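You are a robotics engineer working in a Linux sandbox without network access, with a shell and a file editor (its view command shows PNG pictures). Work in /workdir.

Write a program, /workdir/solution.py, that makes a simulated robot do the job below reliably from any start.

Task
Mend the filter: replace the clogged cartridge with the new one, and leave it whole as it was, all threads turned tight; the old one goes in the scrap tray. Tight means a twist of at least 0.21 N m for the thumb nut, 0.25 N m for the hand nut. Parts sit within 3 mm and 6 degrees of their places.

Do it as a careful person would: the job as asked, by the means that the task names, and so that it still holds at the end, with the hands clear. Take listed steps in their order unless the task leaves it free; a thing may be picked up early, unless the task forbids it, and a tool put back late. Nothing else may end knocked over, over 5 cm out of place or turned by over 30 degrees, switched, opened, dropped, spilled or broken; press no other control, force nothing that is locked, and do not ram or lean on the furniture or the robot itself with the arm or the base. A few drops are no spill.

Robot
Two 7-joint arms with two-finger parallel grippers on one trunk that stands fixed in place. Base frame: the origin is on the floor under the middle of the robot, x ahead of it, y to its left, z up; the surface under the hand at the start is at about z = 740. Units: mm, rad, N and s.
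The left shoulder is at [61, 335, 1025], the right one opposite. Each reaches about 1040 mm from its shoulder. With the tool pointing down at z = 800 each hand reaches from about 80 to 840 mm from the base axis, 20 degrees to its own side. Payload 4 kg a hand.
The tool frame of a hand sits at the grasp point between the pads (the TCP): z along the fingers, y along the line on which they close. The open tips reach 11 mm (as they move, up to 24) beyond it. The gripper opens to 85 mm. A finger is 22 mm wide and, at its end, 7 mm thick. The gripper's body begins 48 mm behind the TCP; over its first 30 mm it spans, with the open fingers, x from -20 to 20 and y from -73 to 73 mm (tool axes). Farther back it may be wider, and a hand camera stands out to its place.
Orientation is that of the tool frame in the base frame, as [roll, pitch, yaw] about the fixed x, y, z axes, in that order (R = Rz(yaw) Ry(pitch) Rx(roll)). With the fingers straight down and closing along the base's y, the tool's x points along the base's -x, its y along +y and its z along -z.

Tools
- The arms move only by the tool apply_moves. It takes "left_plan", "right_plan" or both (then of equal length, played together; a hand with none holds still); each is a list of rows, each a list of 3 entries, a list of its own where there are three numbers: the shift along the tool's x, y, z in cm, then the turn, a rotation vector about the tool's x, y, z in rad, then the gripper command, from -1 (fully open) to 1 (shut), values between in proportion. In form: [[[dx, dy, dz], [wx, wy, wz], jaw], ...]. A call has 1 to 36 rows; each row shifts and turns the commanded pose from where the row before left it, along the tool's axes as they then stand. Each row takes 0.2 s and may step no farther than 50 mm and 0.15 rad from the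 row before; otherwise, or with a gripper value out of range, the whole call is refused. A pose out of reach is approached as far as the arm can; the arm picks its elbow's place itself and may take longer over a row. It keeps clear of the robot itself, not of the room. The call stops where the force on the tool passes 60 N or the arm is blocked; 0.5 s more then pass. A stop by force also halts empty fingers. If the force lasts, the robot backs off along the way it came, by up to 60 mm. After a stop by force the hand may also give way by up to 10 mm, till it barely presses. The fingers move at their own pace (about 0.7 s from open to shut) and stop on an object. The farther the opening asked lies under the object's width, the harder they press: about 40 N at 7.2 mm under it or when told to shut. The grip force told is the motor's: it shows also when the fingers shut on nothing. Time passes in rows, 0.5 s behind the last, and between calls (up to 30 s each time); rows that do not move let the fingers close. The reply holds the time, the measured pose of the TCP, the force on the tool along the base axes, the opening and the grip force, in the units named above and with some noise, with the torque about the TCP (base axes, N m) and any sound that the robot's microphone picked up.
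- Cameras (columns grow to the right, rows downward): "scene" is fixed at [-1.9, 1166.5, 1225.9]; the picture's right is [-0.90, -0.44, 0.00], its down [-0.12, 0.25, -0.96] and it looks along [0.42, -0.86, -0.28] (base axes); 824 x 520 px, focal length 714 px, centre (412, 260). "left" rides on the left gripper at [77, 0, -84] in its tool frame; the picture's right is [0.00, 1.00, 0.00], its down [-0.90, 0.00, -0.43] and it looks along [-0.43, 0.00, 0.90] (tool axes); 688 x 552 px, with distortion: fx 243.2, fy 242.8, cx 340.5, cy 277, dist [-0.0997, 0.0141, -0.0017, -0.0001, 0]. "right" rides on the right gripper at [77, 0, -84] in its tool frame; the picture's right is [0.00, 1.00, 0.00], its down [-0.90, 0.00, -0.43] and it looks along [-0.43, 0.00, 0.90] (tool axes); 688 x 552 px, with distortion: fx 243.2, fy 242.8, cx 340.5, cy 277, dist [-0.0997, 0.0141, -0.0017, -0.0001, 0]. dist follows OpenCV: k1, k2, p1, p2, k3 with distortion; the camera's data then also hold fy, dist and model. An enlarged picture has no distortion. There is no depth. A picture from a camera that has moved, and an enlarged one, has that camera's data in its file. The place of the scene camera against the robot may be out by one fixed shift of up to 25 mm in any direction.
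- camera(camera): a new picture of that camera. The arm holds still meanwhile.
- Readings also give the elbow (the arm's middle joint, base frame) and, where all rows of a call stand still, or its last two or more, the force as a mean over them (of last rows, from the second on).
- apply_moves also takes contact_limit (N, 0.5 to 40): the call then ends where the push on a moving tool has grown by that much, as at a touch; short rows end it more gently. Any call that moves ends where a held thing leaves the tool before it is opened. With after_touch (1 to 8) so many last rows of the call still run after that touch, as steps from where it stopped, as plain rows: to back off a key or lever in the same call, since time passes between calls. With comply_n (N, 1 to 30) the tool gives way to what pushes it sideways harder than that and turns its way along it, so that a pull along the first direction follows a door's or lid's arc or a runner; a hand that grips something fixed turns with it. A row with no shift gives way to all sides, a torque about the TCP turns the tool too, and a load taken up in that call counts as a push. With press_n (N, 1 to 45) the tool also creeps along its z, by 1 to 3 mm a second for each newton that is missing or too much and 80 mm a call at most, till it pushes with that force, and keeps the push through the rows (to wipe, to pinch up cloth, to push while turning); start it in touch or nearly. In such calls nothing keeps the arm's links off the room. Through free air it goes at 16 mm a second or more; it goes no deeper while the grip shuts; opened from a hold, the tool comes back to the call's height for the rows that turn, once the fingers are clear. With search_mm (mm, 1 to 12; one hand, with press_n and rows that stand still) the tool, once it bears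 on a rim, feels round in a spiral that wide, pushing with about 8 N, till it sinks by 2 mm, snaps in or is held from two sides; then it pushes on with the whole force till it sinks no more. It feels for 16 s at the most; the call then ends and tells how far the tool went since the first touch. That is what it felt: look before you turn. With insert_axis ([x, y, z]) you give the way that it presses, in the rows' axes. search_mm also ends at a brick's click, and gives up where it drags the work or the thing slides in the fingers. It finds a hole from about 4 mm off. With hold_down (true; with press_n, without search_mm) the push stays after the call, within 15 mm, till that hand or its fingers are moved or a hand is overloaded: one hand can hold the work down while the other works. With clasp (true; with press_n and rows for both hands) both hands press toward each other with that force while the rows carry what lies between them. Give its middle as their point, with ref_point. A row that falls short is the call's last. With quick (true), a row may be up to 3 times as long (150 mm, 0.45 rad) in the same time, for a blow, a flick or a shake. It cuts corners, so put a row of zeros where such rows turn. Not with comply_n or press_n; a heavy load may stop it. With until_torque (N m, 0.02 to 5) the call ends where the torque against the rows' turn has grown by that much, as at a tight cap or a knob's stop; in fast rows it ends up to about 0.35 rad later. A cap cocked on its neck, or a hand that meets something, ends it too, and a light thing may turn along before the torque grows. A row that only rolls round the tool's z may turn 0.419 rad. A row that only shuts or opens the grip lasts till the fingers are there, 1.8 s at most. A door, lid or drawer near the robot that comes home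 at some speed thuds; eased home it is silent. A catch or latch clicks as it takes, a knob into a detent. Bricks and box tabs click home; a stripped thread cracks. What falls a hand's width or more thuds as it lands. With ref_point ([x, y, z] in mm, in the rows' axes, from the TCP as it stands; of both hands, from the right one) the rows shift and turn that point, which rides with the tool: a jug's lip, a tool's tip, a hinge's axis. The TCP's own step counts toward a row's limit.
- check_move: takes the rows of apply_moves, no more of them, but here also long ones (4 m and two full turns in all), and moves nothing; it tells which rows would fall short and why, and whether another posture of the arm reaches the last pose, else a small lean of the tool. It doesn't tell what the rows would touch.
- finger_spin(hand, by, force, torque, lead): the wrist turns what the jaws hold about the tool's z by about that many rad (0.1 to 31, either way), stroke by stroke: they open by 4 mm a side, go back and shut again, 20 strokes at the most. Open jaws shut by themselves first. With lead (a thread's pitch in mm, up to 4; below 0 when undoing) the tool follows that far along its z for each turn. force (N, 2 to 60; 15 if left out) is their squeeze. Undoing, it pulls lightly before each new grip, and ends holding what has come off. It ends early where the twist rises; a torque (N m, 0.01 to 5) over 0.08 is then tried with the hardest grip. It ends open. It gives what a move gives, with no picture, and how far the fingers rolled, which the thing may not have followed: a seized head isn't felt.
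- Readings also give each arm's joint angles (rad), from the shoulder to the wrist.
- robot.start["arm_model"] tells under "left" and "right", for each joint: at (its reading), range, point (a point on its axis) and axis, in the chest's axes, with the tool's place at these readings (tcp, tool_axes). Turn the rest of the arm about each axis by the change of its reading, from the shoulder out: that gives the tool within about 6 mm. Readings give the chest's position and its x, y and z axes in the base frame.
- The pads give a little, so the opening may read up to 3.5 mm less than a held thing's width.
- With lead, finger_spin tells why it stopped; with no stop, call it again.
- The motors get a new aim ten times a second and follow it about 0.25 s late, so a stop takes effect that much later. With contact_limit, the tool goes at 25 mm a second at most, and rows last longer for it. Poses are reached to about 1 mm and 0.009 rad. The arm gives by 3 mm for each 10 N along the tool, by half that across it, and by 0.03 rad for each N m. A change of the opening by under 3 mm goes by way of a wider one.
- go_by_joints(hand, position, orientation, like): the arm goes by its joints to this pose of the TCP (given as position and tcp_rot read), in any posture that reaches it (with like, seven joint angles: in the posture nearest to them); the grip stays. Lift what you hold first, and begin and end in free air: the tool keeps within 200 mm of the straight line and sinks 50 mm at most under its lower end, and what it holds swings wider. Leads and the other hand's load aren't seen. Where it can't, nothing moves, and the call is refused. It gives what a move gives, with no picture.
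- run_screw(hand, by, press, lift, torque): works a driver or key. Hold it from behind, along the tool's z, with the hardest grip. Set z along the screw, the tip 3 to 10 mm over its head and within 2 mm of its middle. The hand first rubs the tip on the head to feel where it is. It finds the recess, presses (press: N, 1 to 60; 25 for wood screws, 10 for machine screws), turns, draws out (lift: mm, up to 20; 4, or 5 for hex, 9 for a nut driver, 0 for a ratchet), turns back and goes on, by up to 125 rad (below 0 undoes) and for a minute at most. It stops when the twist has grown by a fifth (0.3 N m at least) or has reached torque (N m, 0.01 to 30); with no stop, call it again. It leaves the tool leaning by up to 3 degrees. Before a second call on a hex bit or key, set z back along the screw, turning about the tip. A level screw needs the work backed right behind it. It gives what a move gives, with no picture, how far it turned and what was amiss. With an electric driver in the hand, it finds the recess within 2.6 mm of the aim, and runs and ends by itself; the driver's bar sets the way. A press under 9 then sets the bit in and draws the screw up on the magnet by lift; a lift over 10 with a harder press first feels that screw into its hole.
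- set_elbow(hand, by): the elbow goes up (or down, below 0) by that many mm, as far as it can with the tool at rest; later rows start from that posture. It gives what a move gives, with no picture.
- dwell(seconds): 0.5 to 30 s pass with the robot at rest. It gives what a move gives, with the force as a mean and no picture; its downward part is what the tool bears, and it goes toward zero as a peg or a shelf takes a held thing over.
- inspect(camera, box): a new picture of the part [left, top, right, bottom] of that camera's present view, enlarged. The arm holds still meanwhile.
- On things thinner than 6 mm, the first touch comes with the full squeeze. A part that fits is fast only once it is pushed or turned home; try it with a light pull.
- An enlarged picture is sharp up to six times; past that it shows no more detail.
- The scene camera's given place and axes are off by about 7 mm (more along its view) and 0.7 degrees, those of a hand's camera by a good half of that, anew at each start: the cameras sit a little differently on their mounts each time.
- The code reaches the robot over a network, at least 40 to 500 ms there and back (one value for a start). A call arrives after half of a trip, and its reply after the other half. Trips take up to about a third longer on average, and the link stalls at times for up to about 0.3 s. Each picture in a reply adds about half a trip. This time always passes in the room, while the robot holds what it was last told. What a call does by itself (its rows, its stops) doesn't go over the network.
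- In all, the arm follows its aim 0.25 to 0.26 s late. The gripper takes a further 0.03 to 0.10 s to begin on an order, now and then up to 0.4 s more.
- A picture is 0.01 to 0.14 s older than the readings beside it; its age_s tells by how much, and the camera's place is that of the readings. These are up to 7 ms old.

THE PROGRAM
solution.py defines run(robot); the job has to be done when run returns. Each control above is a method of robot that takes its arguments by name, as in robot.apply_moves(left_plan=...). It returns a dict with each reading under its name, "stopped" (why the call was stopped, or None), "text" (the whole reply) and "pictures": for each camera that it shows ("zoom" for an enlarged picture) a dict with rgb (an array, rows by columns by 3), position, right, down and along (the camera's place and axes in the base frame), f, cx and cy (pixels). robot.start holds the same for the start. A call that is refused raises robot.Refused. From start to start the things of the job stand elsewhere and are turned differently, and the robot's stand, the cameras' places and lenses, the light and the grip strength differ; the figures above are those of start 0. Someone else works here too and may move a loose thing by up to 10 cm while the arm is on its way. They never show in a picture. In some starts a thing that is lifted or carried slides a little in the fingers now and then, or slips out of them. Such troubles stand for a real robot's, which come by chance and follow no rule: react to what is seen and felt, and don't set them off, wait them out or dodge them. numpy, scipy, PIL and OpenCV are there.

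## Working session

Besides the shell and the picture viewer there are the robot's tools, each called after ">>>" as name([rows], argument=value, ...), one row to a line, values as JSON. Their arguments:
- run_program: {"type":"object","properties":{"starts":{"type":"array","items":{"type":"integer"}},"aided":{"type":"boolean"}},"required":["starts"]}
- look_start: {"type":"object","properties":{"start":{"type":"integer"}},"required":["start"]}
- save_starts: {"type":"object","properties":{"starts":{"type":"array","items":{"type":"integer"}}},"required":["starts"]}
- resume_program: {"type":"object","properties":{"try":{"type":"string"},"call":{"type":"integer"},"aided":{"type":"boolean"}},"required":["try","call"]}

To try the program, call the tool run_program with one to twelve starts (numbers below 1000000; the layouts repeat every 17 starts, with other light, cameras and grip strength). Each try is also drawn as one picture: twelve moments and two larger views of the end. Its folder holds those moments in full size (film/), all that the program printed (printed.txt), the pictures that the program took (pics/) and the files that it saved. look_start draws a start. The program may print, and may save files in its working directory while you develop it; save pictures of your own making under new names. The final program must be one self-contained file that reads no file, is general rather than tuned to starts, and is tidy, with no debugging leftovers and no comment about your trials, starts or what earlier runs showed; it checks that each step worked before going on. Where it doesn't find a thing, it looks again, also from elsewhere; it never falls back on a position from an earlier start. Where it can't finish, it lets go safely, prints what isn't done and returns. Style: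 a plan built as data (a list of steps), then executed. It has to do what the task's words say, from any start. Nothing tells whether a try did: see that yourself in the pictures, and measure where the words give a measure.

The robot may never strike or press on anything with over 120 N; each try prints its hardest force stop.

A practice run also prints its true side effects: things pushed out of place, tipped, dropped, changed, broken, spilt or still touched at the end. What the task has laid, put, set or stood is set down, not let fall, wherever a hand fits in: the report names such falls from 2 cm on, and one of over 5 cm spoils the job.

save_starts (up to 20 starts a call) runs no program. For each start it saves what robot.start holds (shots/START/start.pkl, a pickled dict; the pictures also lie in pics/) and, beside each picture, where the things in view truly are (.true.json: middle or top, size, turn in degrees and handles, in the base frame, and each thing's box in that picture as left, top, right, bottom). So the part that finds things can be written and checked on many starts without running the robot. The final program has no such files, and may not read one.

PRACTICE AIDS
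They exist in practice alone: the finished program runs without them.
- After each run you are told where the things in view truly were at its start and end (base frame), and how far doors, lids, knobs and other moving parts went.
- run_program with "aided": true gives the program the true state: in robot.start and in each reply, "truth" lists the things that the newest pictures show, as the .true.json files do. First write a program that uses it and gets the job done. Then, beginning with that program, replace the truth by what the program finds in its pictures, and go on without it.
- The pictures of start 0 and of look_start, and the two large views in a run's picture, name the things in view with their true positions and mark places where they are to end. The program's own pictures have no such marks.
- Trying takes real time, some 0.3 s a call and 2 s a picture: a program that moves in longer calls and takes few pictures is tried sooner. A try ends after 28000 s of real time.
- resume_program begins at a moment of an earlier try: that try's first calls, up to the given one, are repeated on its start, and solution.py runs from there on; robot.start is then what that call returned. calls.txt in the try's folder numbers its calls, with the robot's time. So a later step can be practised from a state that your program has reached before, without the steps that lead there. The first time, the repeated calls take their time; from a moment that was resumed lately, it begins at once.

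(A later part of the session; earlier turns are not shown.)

>>> run_program(starts=[44,45,46,47,48,49,50,51,52,53,54,55], aided=true)

```text
start 44: the program ran to its end; ended at 1991 s after 998 calls; force stops 0; side effects: none; picture: runs/020_start44/film.png
truly, at the start (base frame, mm): filter head middle [440.0, 91.0, 827.0], turned -115.0 degrees; new cartridge middle [366.0, 283.0, 778.0], turned -59.0 degrees; carbon cartridge middle [425.0, 58.0, 804.0], turned -115.0 degrees; clamp bar middle [440.0, 91.0, 841.0], turned -115.0 degrees; filter cover middle [440.0, 91.0, 829.0], turned -115.0 degrees; sealing washer middle [440.0, 91.0, 898.0], turned -115.0 degrees; thumb nut middle [440.0, 91.0, 854.0], turned -115.0 degrees; hand nut middle [440.0, 91.0, 913.0], turned -115.0 degrees; clogged cartridge middle [455.0, 124.0, 804.0], turned -115.0 degrees; scrap top [517.0, -169.0, 744.0], turned -81.0 degrees; scrap tray middle [517.0, -169.0, 757.0], turned -81.0 degrees; filter leaflet middle [691.0, 492.0, 873.0], turned -71.0 degrees
truly, at the end (base frame, mm): filter head middle [440.0, 91.0, 827.0], turned -115.0 degrees; new cartridge middle [455.0, 123.0, 804.0], turned -150.0 degrees; carbon cartridge middle [425.0, 58.0, 804.0], turned -115.0 degrees; clamp bar middle [440.0, 90.0, 841.0], turned -116.0 degrees; filter cover middle [440.0, 90.0, 829.0], turned -112.0 degrees; sealing washer middle [440.0, 91.0, 898.0], turned -120.0 degrees; thumb nut middle [440.0, 91.0, 854.0], turned -59.0 degrees; hand nut middle [440.0, 91.0, 913.0], turned -94.0 degrees; clogged cartridge middle [521.0, -169.0, 782.0], turned -116.0 degrees; scrap top [518.0, -169.0, 744.0], turned -81.0 degrees; scrap tray middle [518.0,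 -169.0, 757.0], turned -81.0 degrees
take_off: the sealing washer slipped out of the fingers
take_off: the clamp bar slipped out of the fingers
scrap: the clogged cartridge slipped out of the fingers
screw_on: the thumb nut slipped out of the fingers
put_on: the sealing washer slipped out of the fingers

start 45: the program ran to its end; ended at 1833 s after 1065 calls; force stops 0; side effects: none; picture: runs/020_start45/film.png
truly, at the start (base frame, mm): filter head middle [396.0, 90.0, 827.0], turned -70.0 degrees; new cartridge middle [438.0, 312.0, 778.0], turned 160.0 degrees; carbon cartridge middle [408.0, 56.0, 804.0], turned -70.0 degrees; clamp bar middle [396.0, 90.0, 841.0], turned -70.0 degrees; filter cover middle [396.0, 90.0, 829.0], turned -70.0 degrees; sealing washer middle [396.0, 90.0, 898.0], turned -70.0 degrees; thumb nut middle [396.0, 90.0, 854.0], turned -70.0 degrees; hand nut middle [396.0, 90.0, 913.0], turned -70.0 degrees; clogged cartridge middle [384.0, 124.0, 804.0], turned -70.0 degrees; scrap top [448.0, -260.0, 744.0], turned -105.0 degrees; scrap tray middle [448.0, -260.0, 757.0], turned -105.0 degrees; filter leaflet middle [747.0, 307.0, 873.0], turned -87.0 degrees
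truly, at the end (base frame, mm): filter head middle [396.0, 90.0, 827.0], turned -70.0 degrees; new cartridge middle [384.0, 124.0, 804.0], turned 121.0 degrees; carbon cartridge middle [408.0, 56.0, 804.0], turned -70.0 degrees; clamp bar middle [396.0, 91.0, 841.0], turned -71.0 degrees; filter cover middle [397.0, 89.0, 829.0], turned -70.0 degrees; hand nut middle [396.0, 90.0, 913.0], turned 10.0 degrees; clogged cartridge middle [441.0, -244.0, 782.0], turned -68.0 degrees; scrap top [449.0, -260.0, 744.0], turned -105.0 degrees
scrap: the clogged cartridge slipped out of the fingers
put_on: the new cartridge slipped out of the fingers
put_on: the clamp bar slipped out of the fingers
put_on: the sealing washer slipped out of the fingers
screw_on: the hand nut slipped out of the fingers

start 46: the program ran to its end; ended at 2359 s after 1385 calls; force stops 0; side effects: rf clogged was dropped, not set down; picture: runs/020_start46/film.png
truly, at the start (base frame, mm): filter head middle [382.0, 59.0, 827.0], turned -57.0 degrees; new cartridge middle [377.0, 304.0, 778.0], turned -35.0 degrees; carbon cartridge middle [402.0, 29.0, 804.0], turned -57.0 degrees; clamp bar middle [382.0, 59.0, 841.0], turned -57.0 degrees; filter cover middle [382.0, 59.0, 829.0], turned -57.0 degrees; sealing washer middle [382.0, 59.0, 898.0], turned -57.0 degrees; thumb nut middle [382.0, 59.0, 854.0], turned -57.0 degrees; hand nut middle [382.0, 59.0, 913.0], turned -57.0 degrees; clogged cartridge middle [363.0, 90.0, 804.0], turned -57.0 degrees; scrap top [353.0, -244.0, 744.0], turned -108.0 degrees; filter leaflet middle [706.0, 376.0, 873.0], turned -88.0 degrees; scrap tray middle [353.0, -244.0, 757.0], turned -108.0 degrees
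truly, at the end (base frame, mm): filter head middle [382.0, 59.0, 827.0], turned -57.0 degrees; new cartridge middle [369.0, 264.0, 778.0], turned -114.0 degrees; carbon cartridge middle [402.0, 28.0, 804.0], turned -57.0 degrees; clamp bar middle [382.0, 59.0, 836.0], turned -59.0 degrees; filter cover middle [382.0, 59.0, 829.0], turned -58.0 degrees; sealing washer middle [382.0, 59.0, 898.0], turned -115.0 degrees; thumb nut middle [382.0, 59.0, 851.0], turned 119.0 degrees; hand nut middle [382.0, 59.0, 913.0], turned 40.0 degrees; clogged cartridge middle [357.0, 43.0, 784.0], turned 24.0 degrees; scrap top [353.0, -244.0, 744.0], turned -108.0 degrees; scrap tray middle [353.0, -244.0, 757.0], turned -108.0 degrees
scrap: the clogged cartridge slipped out of the fingers
scrap: the clogged cartridge is not to be seen
scrap: gone
scrap: gone
scrap: gone
scrap: gone
put_on: the new cartridge slipped out of the fingers
put_on: the new cartridge did not go on
put_on: the new cartridge did not go on
put_on: the new cartridge did not go on
put_on: the new cartridge did not go on
put_on: the new cartridge has slid in the fingers
put_on: the sealing washer slipped out of the fingers

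start 47: the program ran to its end; ended at 2489 s after 1409 calls; force stops 0; side effects: none; picture: runs/020_start47/film.png
truly, at the start (base frame, mm): filter head middle [498.0, 30.0, 827.0], turned -64.0 degrees; new cartridge middle [464.0, 273.0, 778.0], turned 20.0 degrees; carbon cartridge middle [514.0, -2.0, 804.0], turned -64.0 degrees; clamp bar middle [498.0, 30.0, 841.0], turned -64.0 degrees; filter cover middle [498.0, 30.0, 829.0], turned -64.0 degrees; sealing washer middle [498.0, 30.0, 898.0], turned -64.0 degrees; thumb nut middle [498.0, 30.0, 854.0], turned -64.0 degrees; hand nut middle [498.0, 30.0, 913.0], turned -64.0 degrees; clogged cartridge middle [482.0, 62.0, 804.0], turned -64.0 degrees; scrap top [511.0, -230.0, 744.0], turned -108.0 degrees; scrap tray middle [511.0, -230.0, 757.0], turned -108.0 degrees; filter leaflet middle [820.0, 294.0, 873.0], turned -97.0 degrees
truly, at the end (base frame, mm): 
take_off: the sealing washer slipped out of the fingers
take_off: the hand cannot get at the sealing washer
take_off: the filter cover slipped out of the fingers
take_off: the filter cover is not to be seen
take_off: gone
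take_off: gone
take_off: gone
take_off: gone
unscrew: the thumb nut slipped out of the fingers
put_on: the sealing washer slipped out of the fingers
put_on: the sealing washer did not go on
put_on: the sealing washer did not go on
put_on: the sealing washer did not go on
put_on: the sealing washer did not go on
put_on: the sealing washer did not go on
screw_on: the fingers met something over the hand nut

start 48: the program ran to its end; ended at 1691 s after 986 calls; force stops 0; side effects: none; picture: runs/020_start48/film.png
truly, at the start (base frame, mm): filter head middle [327.0, 65.0, 827.0], turned -72.0 degrees; new cartridge middle [479.0, 147.0, 778.0], turned 117.0 degrees; carbon cartridge middle [338.0, 30.0, 804.0], turned -72.0 degrees; clamp bar middle [327.0, 65.0, 841.0], turned -72.0 degrees; filter cover middle [327.0, 65.0, 829.0], turned -72.0 degrees; sealing washer middle [327.0, 65.0, 898.0], turned -72.0 degrees; thumb nut middle [327.0, 65.0, 854.0], turned -72.0 degrees; hand nut middle [327.0, 65.0, 913.0], turned -72.0 degrees; clogged cartridge middle [315.0, 99.0, 804.0], turned -72.0 degrees; scrap top [378.0, -186.0, 744.0], turned -83.0 degrees; scrap tray middle [378.0, -186.0, 757.0], turned -83.0 degrees; filter leaflet middle [638.0, 269.0, 873.0], turned -90.0 degrees
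truly, at the end (base frame, mm): filter head middle [327.0, 65.0, 827.0], turned -72.0 degrees; new cartridge middle [316.0, 99.0, 804.0], turned 111.0 degrees; carbon cartridge middle [338.0, 31.0, 804.0], turned -72.0 degrees; clamp bar middle [324.0, 175.0, 751.0], turned -30.0 degrees; filter cover middle [327.0, 65.0, 829.0], turned -73.0 degrees; sealing washer middle [326.0, 65.0, 898.0], turned -73.0 degrees; thumb nut middle [327.0, 65.0, 854.0], turned 25.0 degrees; hand nut middle [327.0, 65.0, 913.0], turned 47.0 degrees; clogged cartridge middle [380.0, -187.0, 782.0], turned -72.0 degrees; scrap top [378.0, -186.0, 744.0], turned -83.0 degrees; scrap tray middle [378.0, -186.0, 757.0], turned -83.0 degrees; filter leaflet middle [638.0, 269.0, 873.0], turned -90.0 degrees
unscrew: the thumb nut slipped out of the fingers
take_off: the clamp bar slipped out of the fingers
put_on: the clamp bar slipped out of the fingers
put_on: the fingers met something over the clamp bar
put_on: the fingers met something over the clamp bar
put_on: the fingers met something over the clamp bar
put_on: the fingers met something over the clamp bar
put_on: the fingers met something over the clamp bar
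screw_on: the thumb nut slipped out of the fingers

start 49: the program ran to its end; ended at 2593 s after 1549 calls; force stops 0; side effects: none; picture: runs/020_start49/film.png
truly, at the start (base frame, mm): filter head middle [411.0, 28.0, 827.0], turned -62.0 degrees; new cartridge middle [469.0, 201.0, 778.0], turned -81.0 degrees; carbon cartridge middle [428.0, -3.0, 804.0], turned -62.0 degrees; clamp bar middle [411.0, 28.0, 841.0], turned -62.0 degrees; filter cover middle [411.0, 28.0, 829.0], turned -62.0 degrees; sealing washer middle [411.0, 28.0, 898.0], turned -62.0 degrees; thumb nut middle [411.0, 28.0, 854.0], turned -62.0 degrees; hand nut middle [411.0, 28.0, 913.0], turned -62.0 degrees; clogged cartridge middle [394.0, 60.0, 804.0], turned -62.0 degrees; scrap top [606.0, -224.0, 744.0], turned -88.0 degrees; filter leaflet middle [695.0, 293.0, 873.0], turned -94.0 degrees; scrap tray middle [606.0, -224.0, 757.0], turned -88.0 degrees
truly, at the end (base frame, mm): filter head middle [411.0, 28.0, 827.0], turned -62.0 degrees; new cartridge middle [394.0, 60.0, 804.0], turned -167.0 degrees; carbon cartridge middle [427.0, -4.0, 804.0], turned -62.0 degrees; clamp bar middle [410.0, 28.0, 841.0], turned 118.0 degrees; filter cover middle [410.0, 28.0, 829.0], turned 28.0 degrees; hand nut middle [411.0, 28.0, 913.0], turned 58.0 degrees; clogged cartridge middle [589.0, -197.0, 782.0], turned -49.0 degrees; scrap top [606.0, -224.0, 744.0], turned -88.0 degrees; scrap tray middle [606.0, -224.0, 757.0], turned -88.0 degrees; filter leaflet middle [695.0, 293.0, 873.0], turned -94.0 degrees
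take_off: the filter cover slipped out of the fingers
scrap: the clogged cartridge slipped out of the fingers
put_on: the clamp bar slipped out of the fingers
put_on: the clamp bar has slid in the fingers
put_on: the clamp bar has slid in the fingers
screw_on: the thumb nut slipped out of the fingers
put_on: the filter cover slipped out of the fingers
put_on: the hand did not come clear of the sealing washer

start 50: the program ran to its end; ended at 2464 s after 1493 calls; force stops 0; side effects: rf sediment on the floor; rf bowl on the floor; picture: runs/020_start50/film.png
truly, at the start (base frame, mm): filter head middle [424.0, 146.0, 827.0], turned -103.0 degrees; new cartridge middle [382.0, 417.0, 778.0], turned 54.0 degrees; carbon cartridge middle [416.0, 111.0, 804.0], turned -103.0 degrees; clamp bar middle [424.0, 146.0, 841.0], turned -103.0 degrees; filter cover middle [424.0, 146.0, 829.0], turned -103.0 degrees; sealing washer middle [424.0, 146.0, 898.0], turned -103.0 degrees; thumb nut middle [424.0, 146.0, 854.0], turned -103.0 degrees; hand nut middle [424.0, 146.0, 913.0], turned -103.0 degrees; clogged cartridge middle [432.0, 181.0, 804.0], turned -103.0 degrees; scrap top [358.0, -100.0, 744.0], turned -59.0 degrees; scrap tray middle [358.0, -100.0, 757.0], turned -59.0 degrees
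truly, at the end (base frame, mm): filter head middle [424.0, 146.0, 827.0], turned -103.0 degrees; new cartridge middle [-31.0, 288.0, 18.0], turned -60.0 degrees; carbon cartridge middle [416.0, 110.0, 804.0], turned -102.0 degrees; clamp bar middle [424.0, 146.0, 836.0], turned 74.0 degrees; sealing washer middle [424.0, 344.0, 745.0], turned -86.0 degrees; thumb nut middle [424.0, 146.0, 851.0], turned 74.0 degrees; hand nut middle [424.0, 146.0, 913.0], turned 35.0 degrees; clogged cartridge middle [358.0, -99.0, 782.0], turned -103.0 degrees; scrap top [358.0, -100.0, 744.0], turned -59.0 degrees; scrap tray middle [358.0, -100.0, 757.0], turned -59.0 degrees
take_off: the filter cover slipped out of the fingers
take_off: the filter cover is not to be seen
take_off: gone
take_off: gone
take_off: gone
take_off: gone
scrap: the clogged cartridge slipped out of the fingers
put_on: the new cartridge does not stand on the table
put_on: the new cartridge is not to be seen
put_on: gone
put_on: gone
put_on: gone
put_on: gone
put_on: the clamp bar does not sit in its place
put_on: the sealing washer did not go on
put_on: the sealing washer slipped out of the fingers
put_on: the sealing washer did not go on
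put_on: the sealing washer did not go on
put_on: the sealing washer did not go on
put_on: the sealing washer did not go on

start 51: the program ran to its end; ended at 1992 s after 997 calls; force stops 0; side effects: none; picture: runs/020_start51/film.png
truly, at the start (base frame, mm): filter head middle [454.0, 168.0, 827.0], turned -106.0 degrees; new cartridge middle [441.0, 406.0, 778.0], turned 110.0 degrees; carbon cartridge middle [444.0, 133.0, 804.0], turned -106.0 degrees; clamp bar middle [454.0, 168.0, 841.0], turned -106.0 degrees; filter cover middle [454.0, 168.0, 829.0], turned -106.0 degrees; sealing washer middle [454.0, 168.0, 898.0], turned -106.0 degrees; thumb nut middle [454.0, 168.0, 854.0], turned -106.0 degrees; hand nut middle [454.0, 168.0, 913.0], turned -106.0 degrees; clogged cartridge middle [464.0, 202.0, 804.0], turned -106.0 degrees; scrap top [508.0, -101.0, 744.0], turned -82.0 degrees; scrap tray middle [508.0, -101.0, 757.0], turned -82.0 degrees; filter leaflet middle [750.0, 246.0, 873.0], turned -95.0 degrees
truly, at the end (base frame, mm): filter head middle [454.0, 167.0, 827.0], turned -106.0 degrees; new cartridge middle [465.0, 202.0, 804.0], turned 109.0 degrees; carbon cartridge middle [444.0, 133.0, 804.0], turned -106.0 degrees; clamp bar middle [455.0, 167.0, 841.0], turned 73.0 degrees; filter cover middle [455.0, 167.0, 829.0], turned -106.0 degrees; sealing washer middle [463.0, 208.0, 879.0], turned -32.0 degrees; thumb nut middle [454.0, 167.0, 854.0], turned 47.0 degrees; hand nut middle [454.0, 167.0, 913.0], turned 26.0 degrees; clogged cartridge middle [510.0, -102.0, 782.0], turned -114.0 degrees; scrap top [508.0, -101.0, 744.0], turned -82.0 degrees; filter leaflet middle [750.0, 246.0, 873.0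], turned -95.0 degrees; scrap tray middle [508.0, -101.0, 757.0], turned -82.0 degrees
take_off: the sealing washer slipped out of the fingers
unscrew: the thumb nut slipped out of the fingers
take_off: the clamp bar slipped out of the fingers
put_on: the clamp bar slipped out of the fingers
put_on: the sealing washer has slid in the fingers
put_on: the sealing washer slipped out of the fingers
put_on: the sealing washer is not to be seen
put_on: gone
put_on: gone
put_on: gone

start 52: the program ran to its end; ended at 2372 s after 1199 calls; force stops 0; side effects: none; picture: runs/020_start52/film.png
truly, at the start (base frame, mm): filter head middle [411.0, 195.0, 827.0], turned -40.0 degrees; new cartridge middle [466.0, 420.0, 778.0], turned 25.0 degrees; carbon cartridge middle [439.0, 172.0, 804.0], turned -40.0 degrees; clamp bar middle [411.0, 195.0, 841.0], turned -40.0 degrees; filter cover middle [411.0, 195.0, 829.0], turned -40.0 degrees; sealing washer middle [411.0, 195.0, 898.0], turned -40.0 degrees; thumb nut middle [411.0, 195.0, 854.0], turned -40.0 degrees; hand nut middle [411.0, 195.0, 913.0], turned -40.0 degrees; clogged cartridge middle [384.0, 218.0, 804.0], turned -40.0 degrees; scrap top [431.0, -91.0, 744.0], turned -88.0 degrees; scrap tray middle [431.0, -91.0, 757.0], turned -88.0 degrees; filter leaflet middle [714.0, 438.0, 873.0], turned -91.0 degrees
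truly, at the end (base frame, mm): filter head middle [411.0, 195.0, 827.0], turned -40.0 degrees; new cartridge middle [384.0, 218.0, 804.0], turned 118.0 degrees; carbon cartridge middle [439.0, 172.0, 804.0], turned -40.0 degrees; clamp bar middle [411.0, 194.0, 841.0], turned -40.0 degrees; filter cover middle [412.0, 194.0, 829.0], turned -44.0 degrees; sealing washer middle [411.0, 194.0, 898.0], turned -41.0 degrees; thumb nut middle [411.0, 195.0, 854.0], turned 16.0 degrees; hand nut middle [411.0, 195.0, 913.0], turned 61.0 degrees; clogged cartridge middle [433.0, -88.0, 782.0], turned 112.0 degrees; scrap top [431.0, -91.0, 744.0], turned -88.0 degrees; scrap tray middle [431.0, -91.0, 757.0], turned -88.0 degrees; filter leaflet middle [714.0, 438.0, 873.0], turned -91.0 degrees
unscrew: the hand nut slipped out of the fingers
take_off: the filter cover slipped out of the fingers
scrap: the clogged cartridge slipped out of the fingers
put_on: the new cartridge slipped out of the fingers
put_on: the clamp bar slipped out of the fingers
screw_on: the thumb nut is not where it was

start 53: the program ran to its end; ended at 1393 s after 738 calls; force stops 0; side effects: none; picture: runs/020_start53/film.png
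truly, at the start (base frame, mm): filter head middle [609.0, 55.0, 827.0], turned -82.0 degrees; new cartridge middle [426.0, 284.0, 778.0], turned 105.0 degrees; carbon cartridge middle [614.0, 20.0, 804.0], turned -82.0 degrees; clamp bar middle [609.0, 55.0, 841.0], turned -82.0 degrees; filter cover middle [609.0, 55.0, 829.0], turned -82.0 degrees; sealing washer middle [609.0, 55.0, 898.0], turned -82.0 degrees; thumb nut middle [609.0, 55.0, 854.0], turned -82.0 degrees; hand nut middle [609.0, 55.0, 913.0], turned -82.0 degrees; clogged cartridge middle [604.0, 91.0, 804.0], turned -82.0 degrees; scrap top [533.0, -257.0, 744.0], turned -104.0 degrees; scrap tray middle [533.0, -257.0, 757.0], turned -104.0 degrees
truly, at the end (base frame, mm): filter head middle [609.0, 55.0, 827.0], turned -82.0 degrees; new cartridge middle [604.0, 92.0, 804.0], turned 129.0 degrees; carbon cartridge middle [614.0, 20.0, 804.0], turned -82.0 degrees; clamp bar middle [609.0, 55.0, 841.0], turned -82.0 degrees; filter cover middle [610.0, 55.0, 829.0], turned -81.0 degrees; sealing washer middle [610.0, 56.0, 898.0], turned -82.0 degrees; thumb nut middle [609.0, 55.0, 854.0], turned -12.0 degrees; hand nut middle [609.0, 55.0, 913.0], turned 18.0 degrees; clogged cartridge middle [523.0, -218.0, 782.0], turned -50.0 degrees; scrap top [533.0, -257.0, 744.0], turned -104.0 degrees; scrap tray middle [533.0, -257.0, 757.0], turned -104.0 degrees
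put_on: the new cartridge has slid in the fingers
put_on: the clamp bar slipped out of the fingers

start 54: the program ran to its end; ended at 2338 s after 1353 calls; force stops 0; side effects: rf clogged was dropped, not set down; picture: runs/020_start54/film.png
truly, at the start (base frame, mm): filter head middle [392.0, 188.0, 827.0], turned -100.0 degrees; new cartridge middle [290.0, 35.0, 778.0], turned -161.0 degrees; carbon cartridge middle [386.0, 153.0, 804.0], turned -100.0 degrees; clamp bar middle [392.0, 188.0, 841.0], turned -100.0 degrees; filter cover middle [392.0, 188.0, 829.0], turned -100.0 degrees; sealing washer middle [392.0, 188.0, 898.0], turned -100.0 degrees; thumb nut middle [392.0, 188.0, 854.0], turned -100.0 degrees; hand nut middle [392.0, 188.0, 913.0], turned -100.0 degrees; clogged cartridge middle [398.0, 223.0, 804.0], turned -100.0 degrees; scrap top [327.0, -161.0, 744.0], turned -103.0 degrees; filter leaflet middle [689.0, 433.0, 873.0], turned -90.0 degrees; scrap tray middle [327.0, -161.0, 757.0], turned -103.0 degrees
truly, at the end (base frame, mm): filter head middle [392.0, 188.0, 827.0], turned -100.0 degrees; new cartridge middle [398.0, 223.0, 804.0], turned -150.0 degrees; carbon cartridge middle [386.0, 152.0, 804.0], turned -100.0 degrees; clamp bar middle [392.0, 188.0, 841.0], turned 80.0 degrees; filter cover middle [366.0, 552.0, 803.0], turned -167.0 degrees; sealing washer middle [486.0, 363.0, 745.0], turned -100.0 degrees; thumb nut middle [392.0, 188.0, 854.0], turned -52.0 degrees; hand nut middle [392.0, 188.0, 913.0], turned 12.0 degrees; clogged cartridge middle [343.0, 201.0, 790.0], turned -102.0 degrees; scrap top [327.0, -161.0, 744.0], turned -103.0 degrees; filter leaflet middle [689.0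, 433.0, 873.0], turned -90.0 degrees
take_off: the filter cover slipped out of the fingers
scrap: the clogged cartridge slipped out of the fingers
scrap: the clogged cartridge is not to be seen
scrap: gone
scrap: gone
scrap: gone
scrap: gone
put_on: the clamp bar slipped out of the fingers
put_on: the filter cover did not go on
put_on: the hand did not get to [ 387.  345. 1066.]: out of reach
put_on: the hand did not get to [384. 402. 894.]: out of reach
put_on: the hand cannot get at the filter cover
put_on: the filter cover did not go on
put_on: the hand did not get to [ 394.  188. 1066.]: out of reach
leaving off: the hand did not get to [ 389.  348. 1066.]: out of reach
leaving off: the hand did not get to [388. 359. 918.]: out of reach
put_on: the hand did not get to [538.  23. 830.]: out of reach
put_on: the hand did not get to [543.  18. 936.]: out of reach
put_on: the hand did not get to [384. 402. 894.]: dropped
put_on: the filter cover does not stand where it was put
put_on: the sealing washer did not go on
put_on: the sealing washer did not go on
screw_on: the hand nut slipped out of the fingers

start 55: the program ran to its end; ended at 1662 s after 1061 calls; force stops 0; side effects: none; picture: runs/020_start55/film.png
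truly, at the start (base frame, mm): filter head middle [355.0, 171.0, 827.0], turned -55.0 degrees; new cartridge middle [232.0, 365.0, 778.0], turned 11.0 degrees; carbon cartridge middle [375.0, 142.0, 804.0], turned -55.0 degrees; clamp bar middle [355.0, 171.0, 841.0], turned -55.0 degrees; filter cover middle [355.0, 171.0, 829.0], turned -55.0 degrees; sealing washer middle [355.0, 171.0, 898.0], turned -55.0 degrees; thumb nut middle [355.0, 171.0, 854.0], turned -55.0 degrees; hand nut middle [355.0, 171.0, 913.0], turned -55.0 degrees; clogged cartridge middle [334.0, 201.0, 804.0], turned -55.0 degrees; scrap top [395.0, -134.0, 744.0], turned -100.0 degrees; filter leaflet middle [683.0, 290.0, 873.0], turned -78.0 degrees; scrap tray middle [395.0, -134.0, 757.0], turned -100.0 degrees
truly, at the end (base frame, mm): filter head middle [355.0, 171.0, 827.0], turned -55.0 degrees; new cartridge middle [232.0, 365.0, 778.0], turned 11.0 degrees; carbon cartridge middle [375.0, 142.0, 804.0], turned -55.0 degrees; clamp bar middle [355.0, 171.0, 841.0], turned -55.0 degrees; filter cover middle [355.0, 171.0, 829.0], turned -55.0 degrees; sealing washer middle [355.0, 171.0, 898.0], turned -55.0 degrees; thumb nut middle [355.0, 171.0, 854.0], turned -55.0 degrees; hand nut middle [355.0, 171.0, 913.0], turned -55.0 degrees; clogged cartridge middle [334.0, 201.0, 804.0], turned -55.0 degrees; scrap top [395.0, -134.0, 744.0], turned -100.0 degrees; scrap tray middle [395.0, -134.0, 757.0], turned -100.0 degrees
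survey: the new cartridge does not stand on the table
survey: the new cartridge does not stand on the table
survey: the new cartridge does not stand on the table
survey: the new cartridge does not stand on the table
survey: the new cartridge does not stand on the table
survey: the new cartridge does not stand on the table
```

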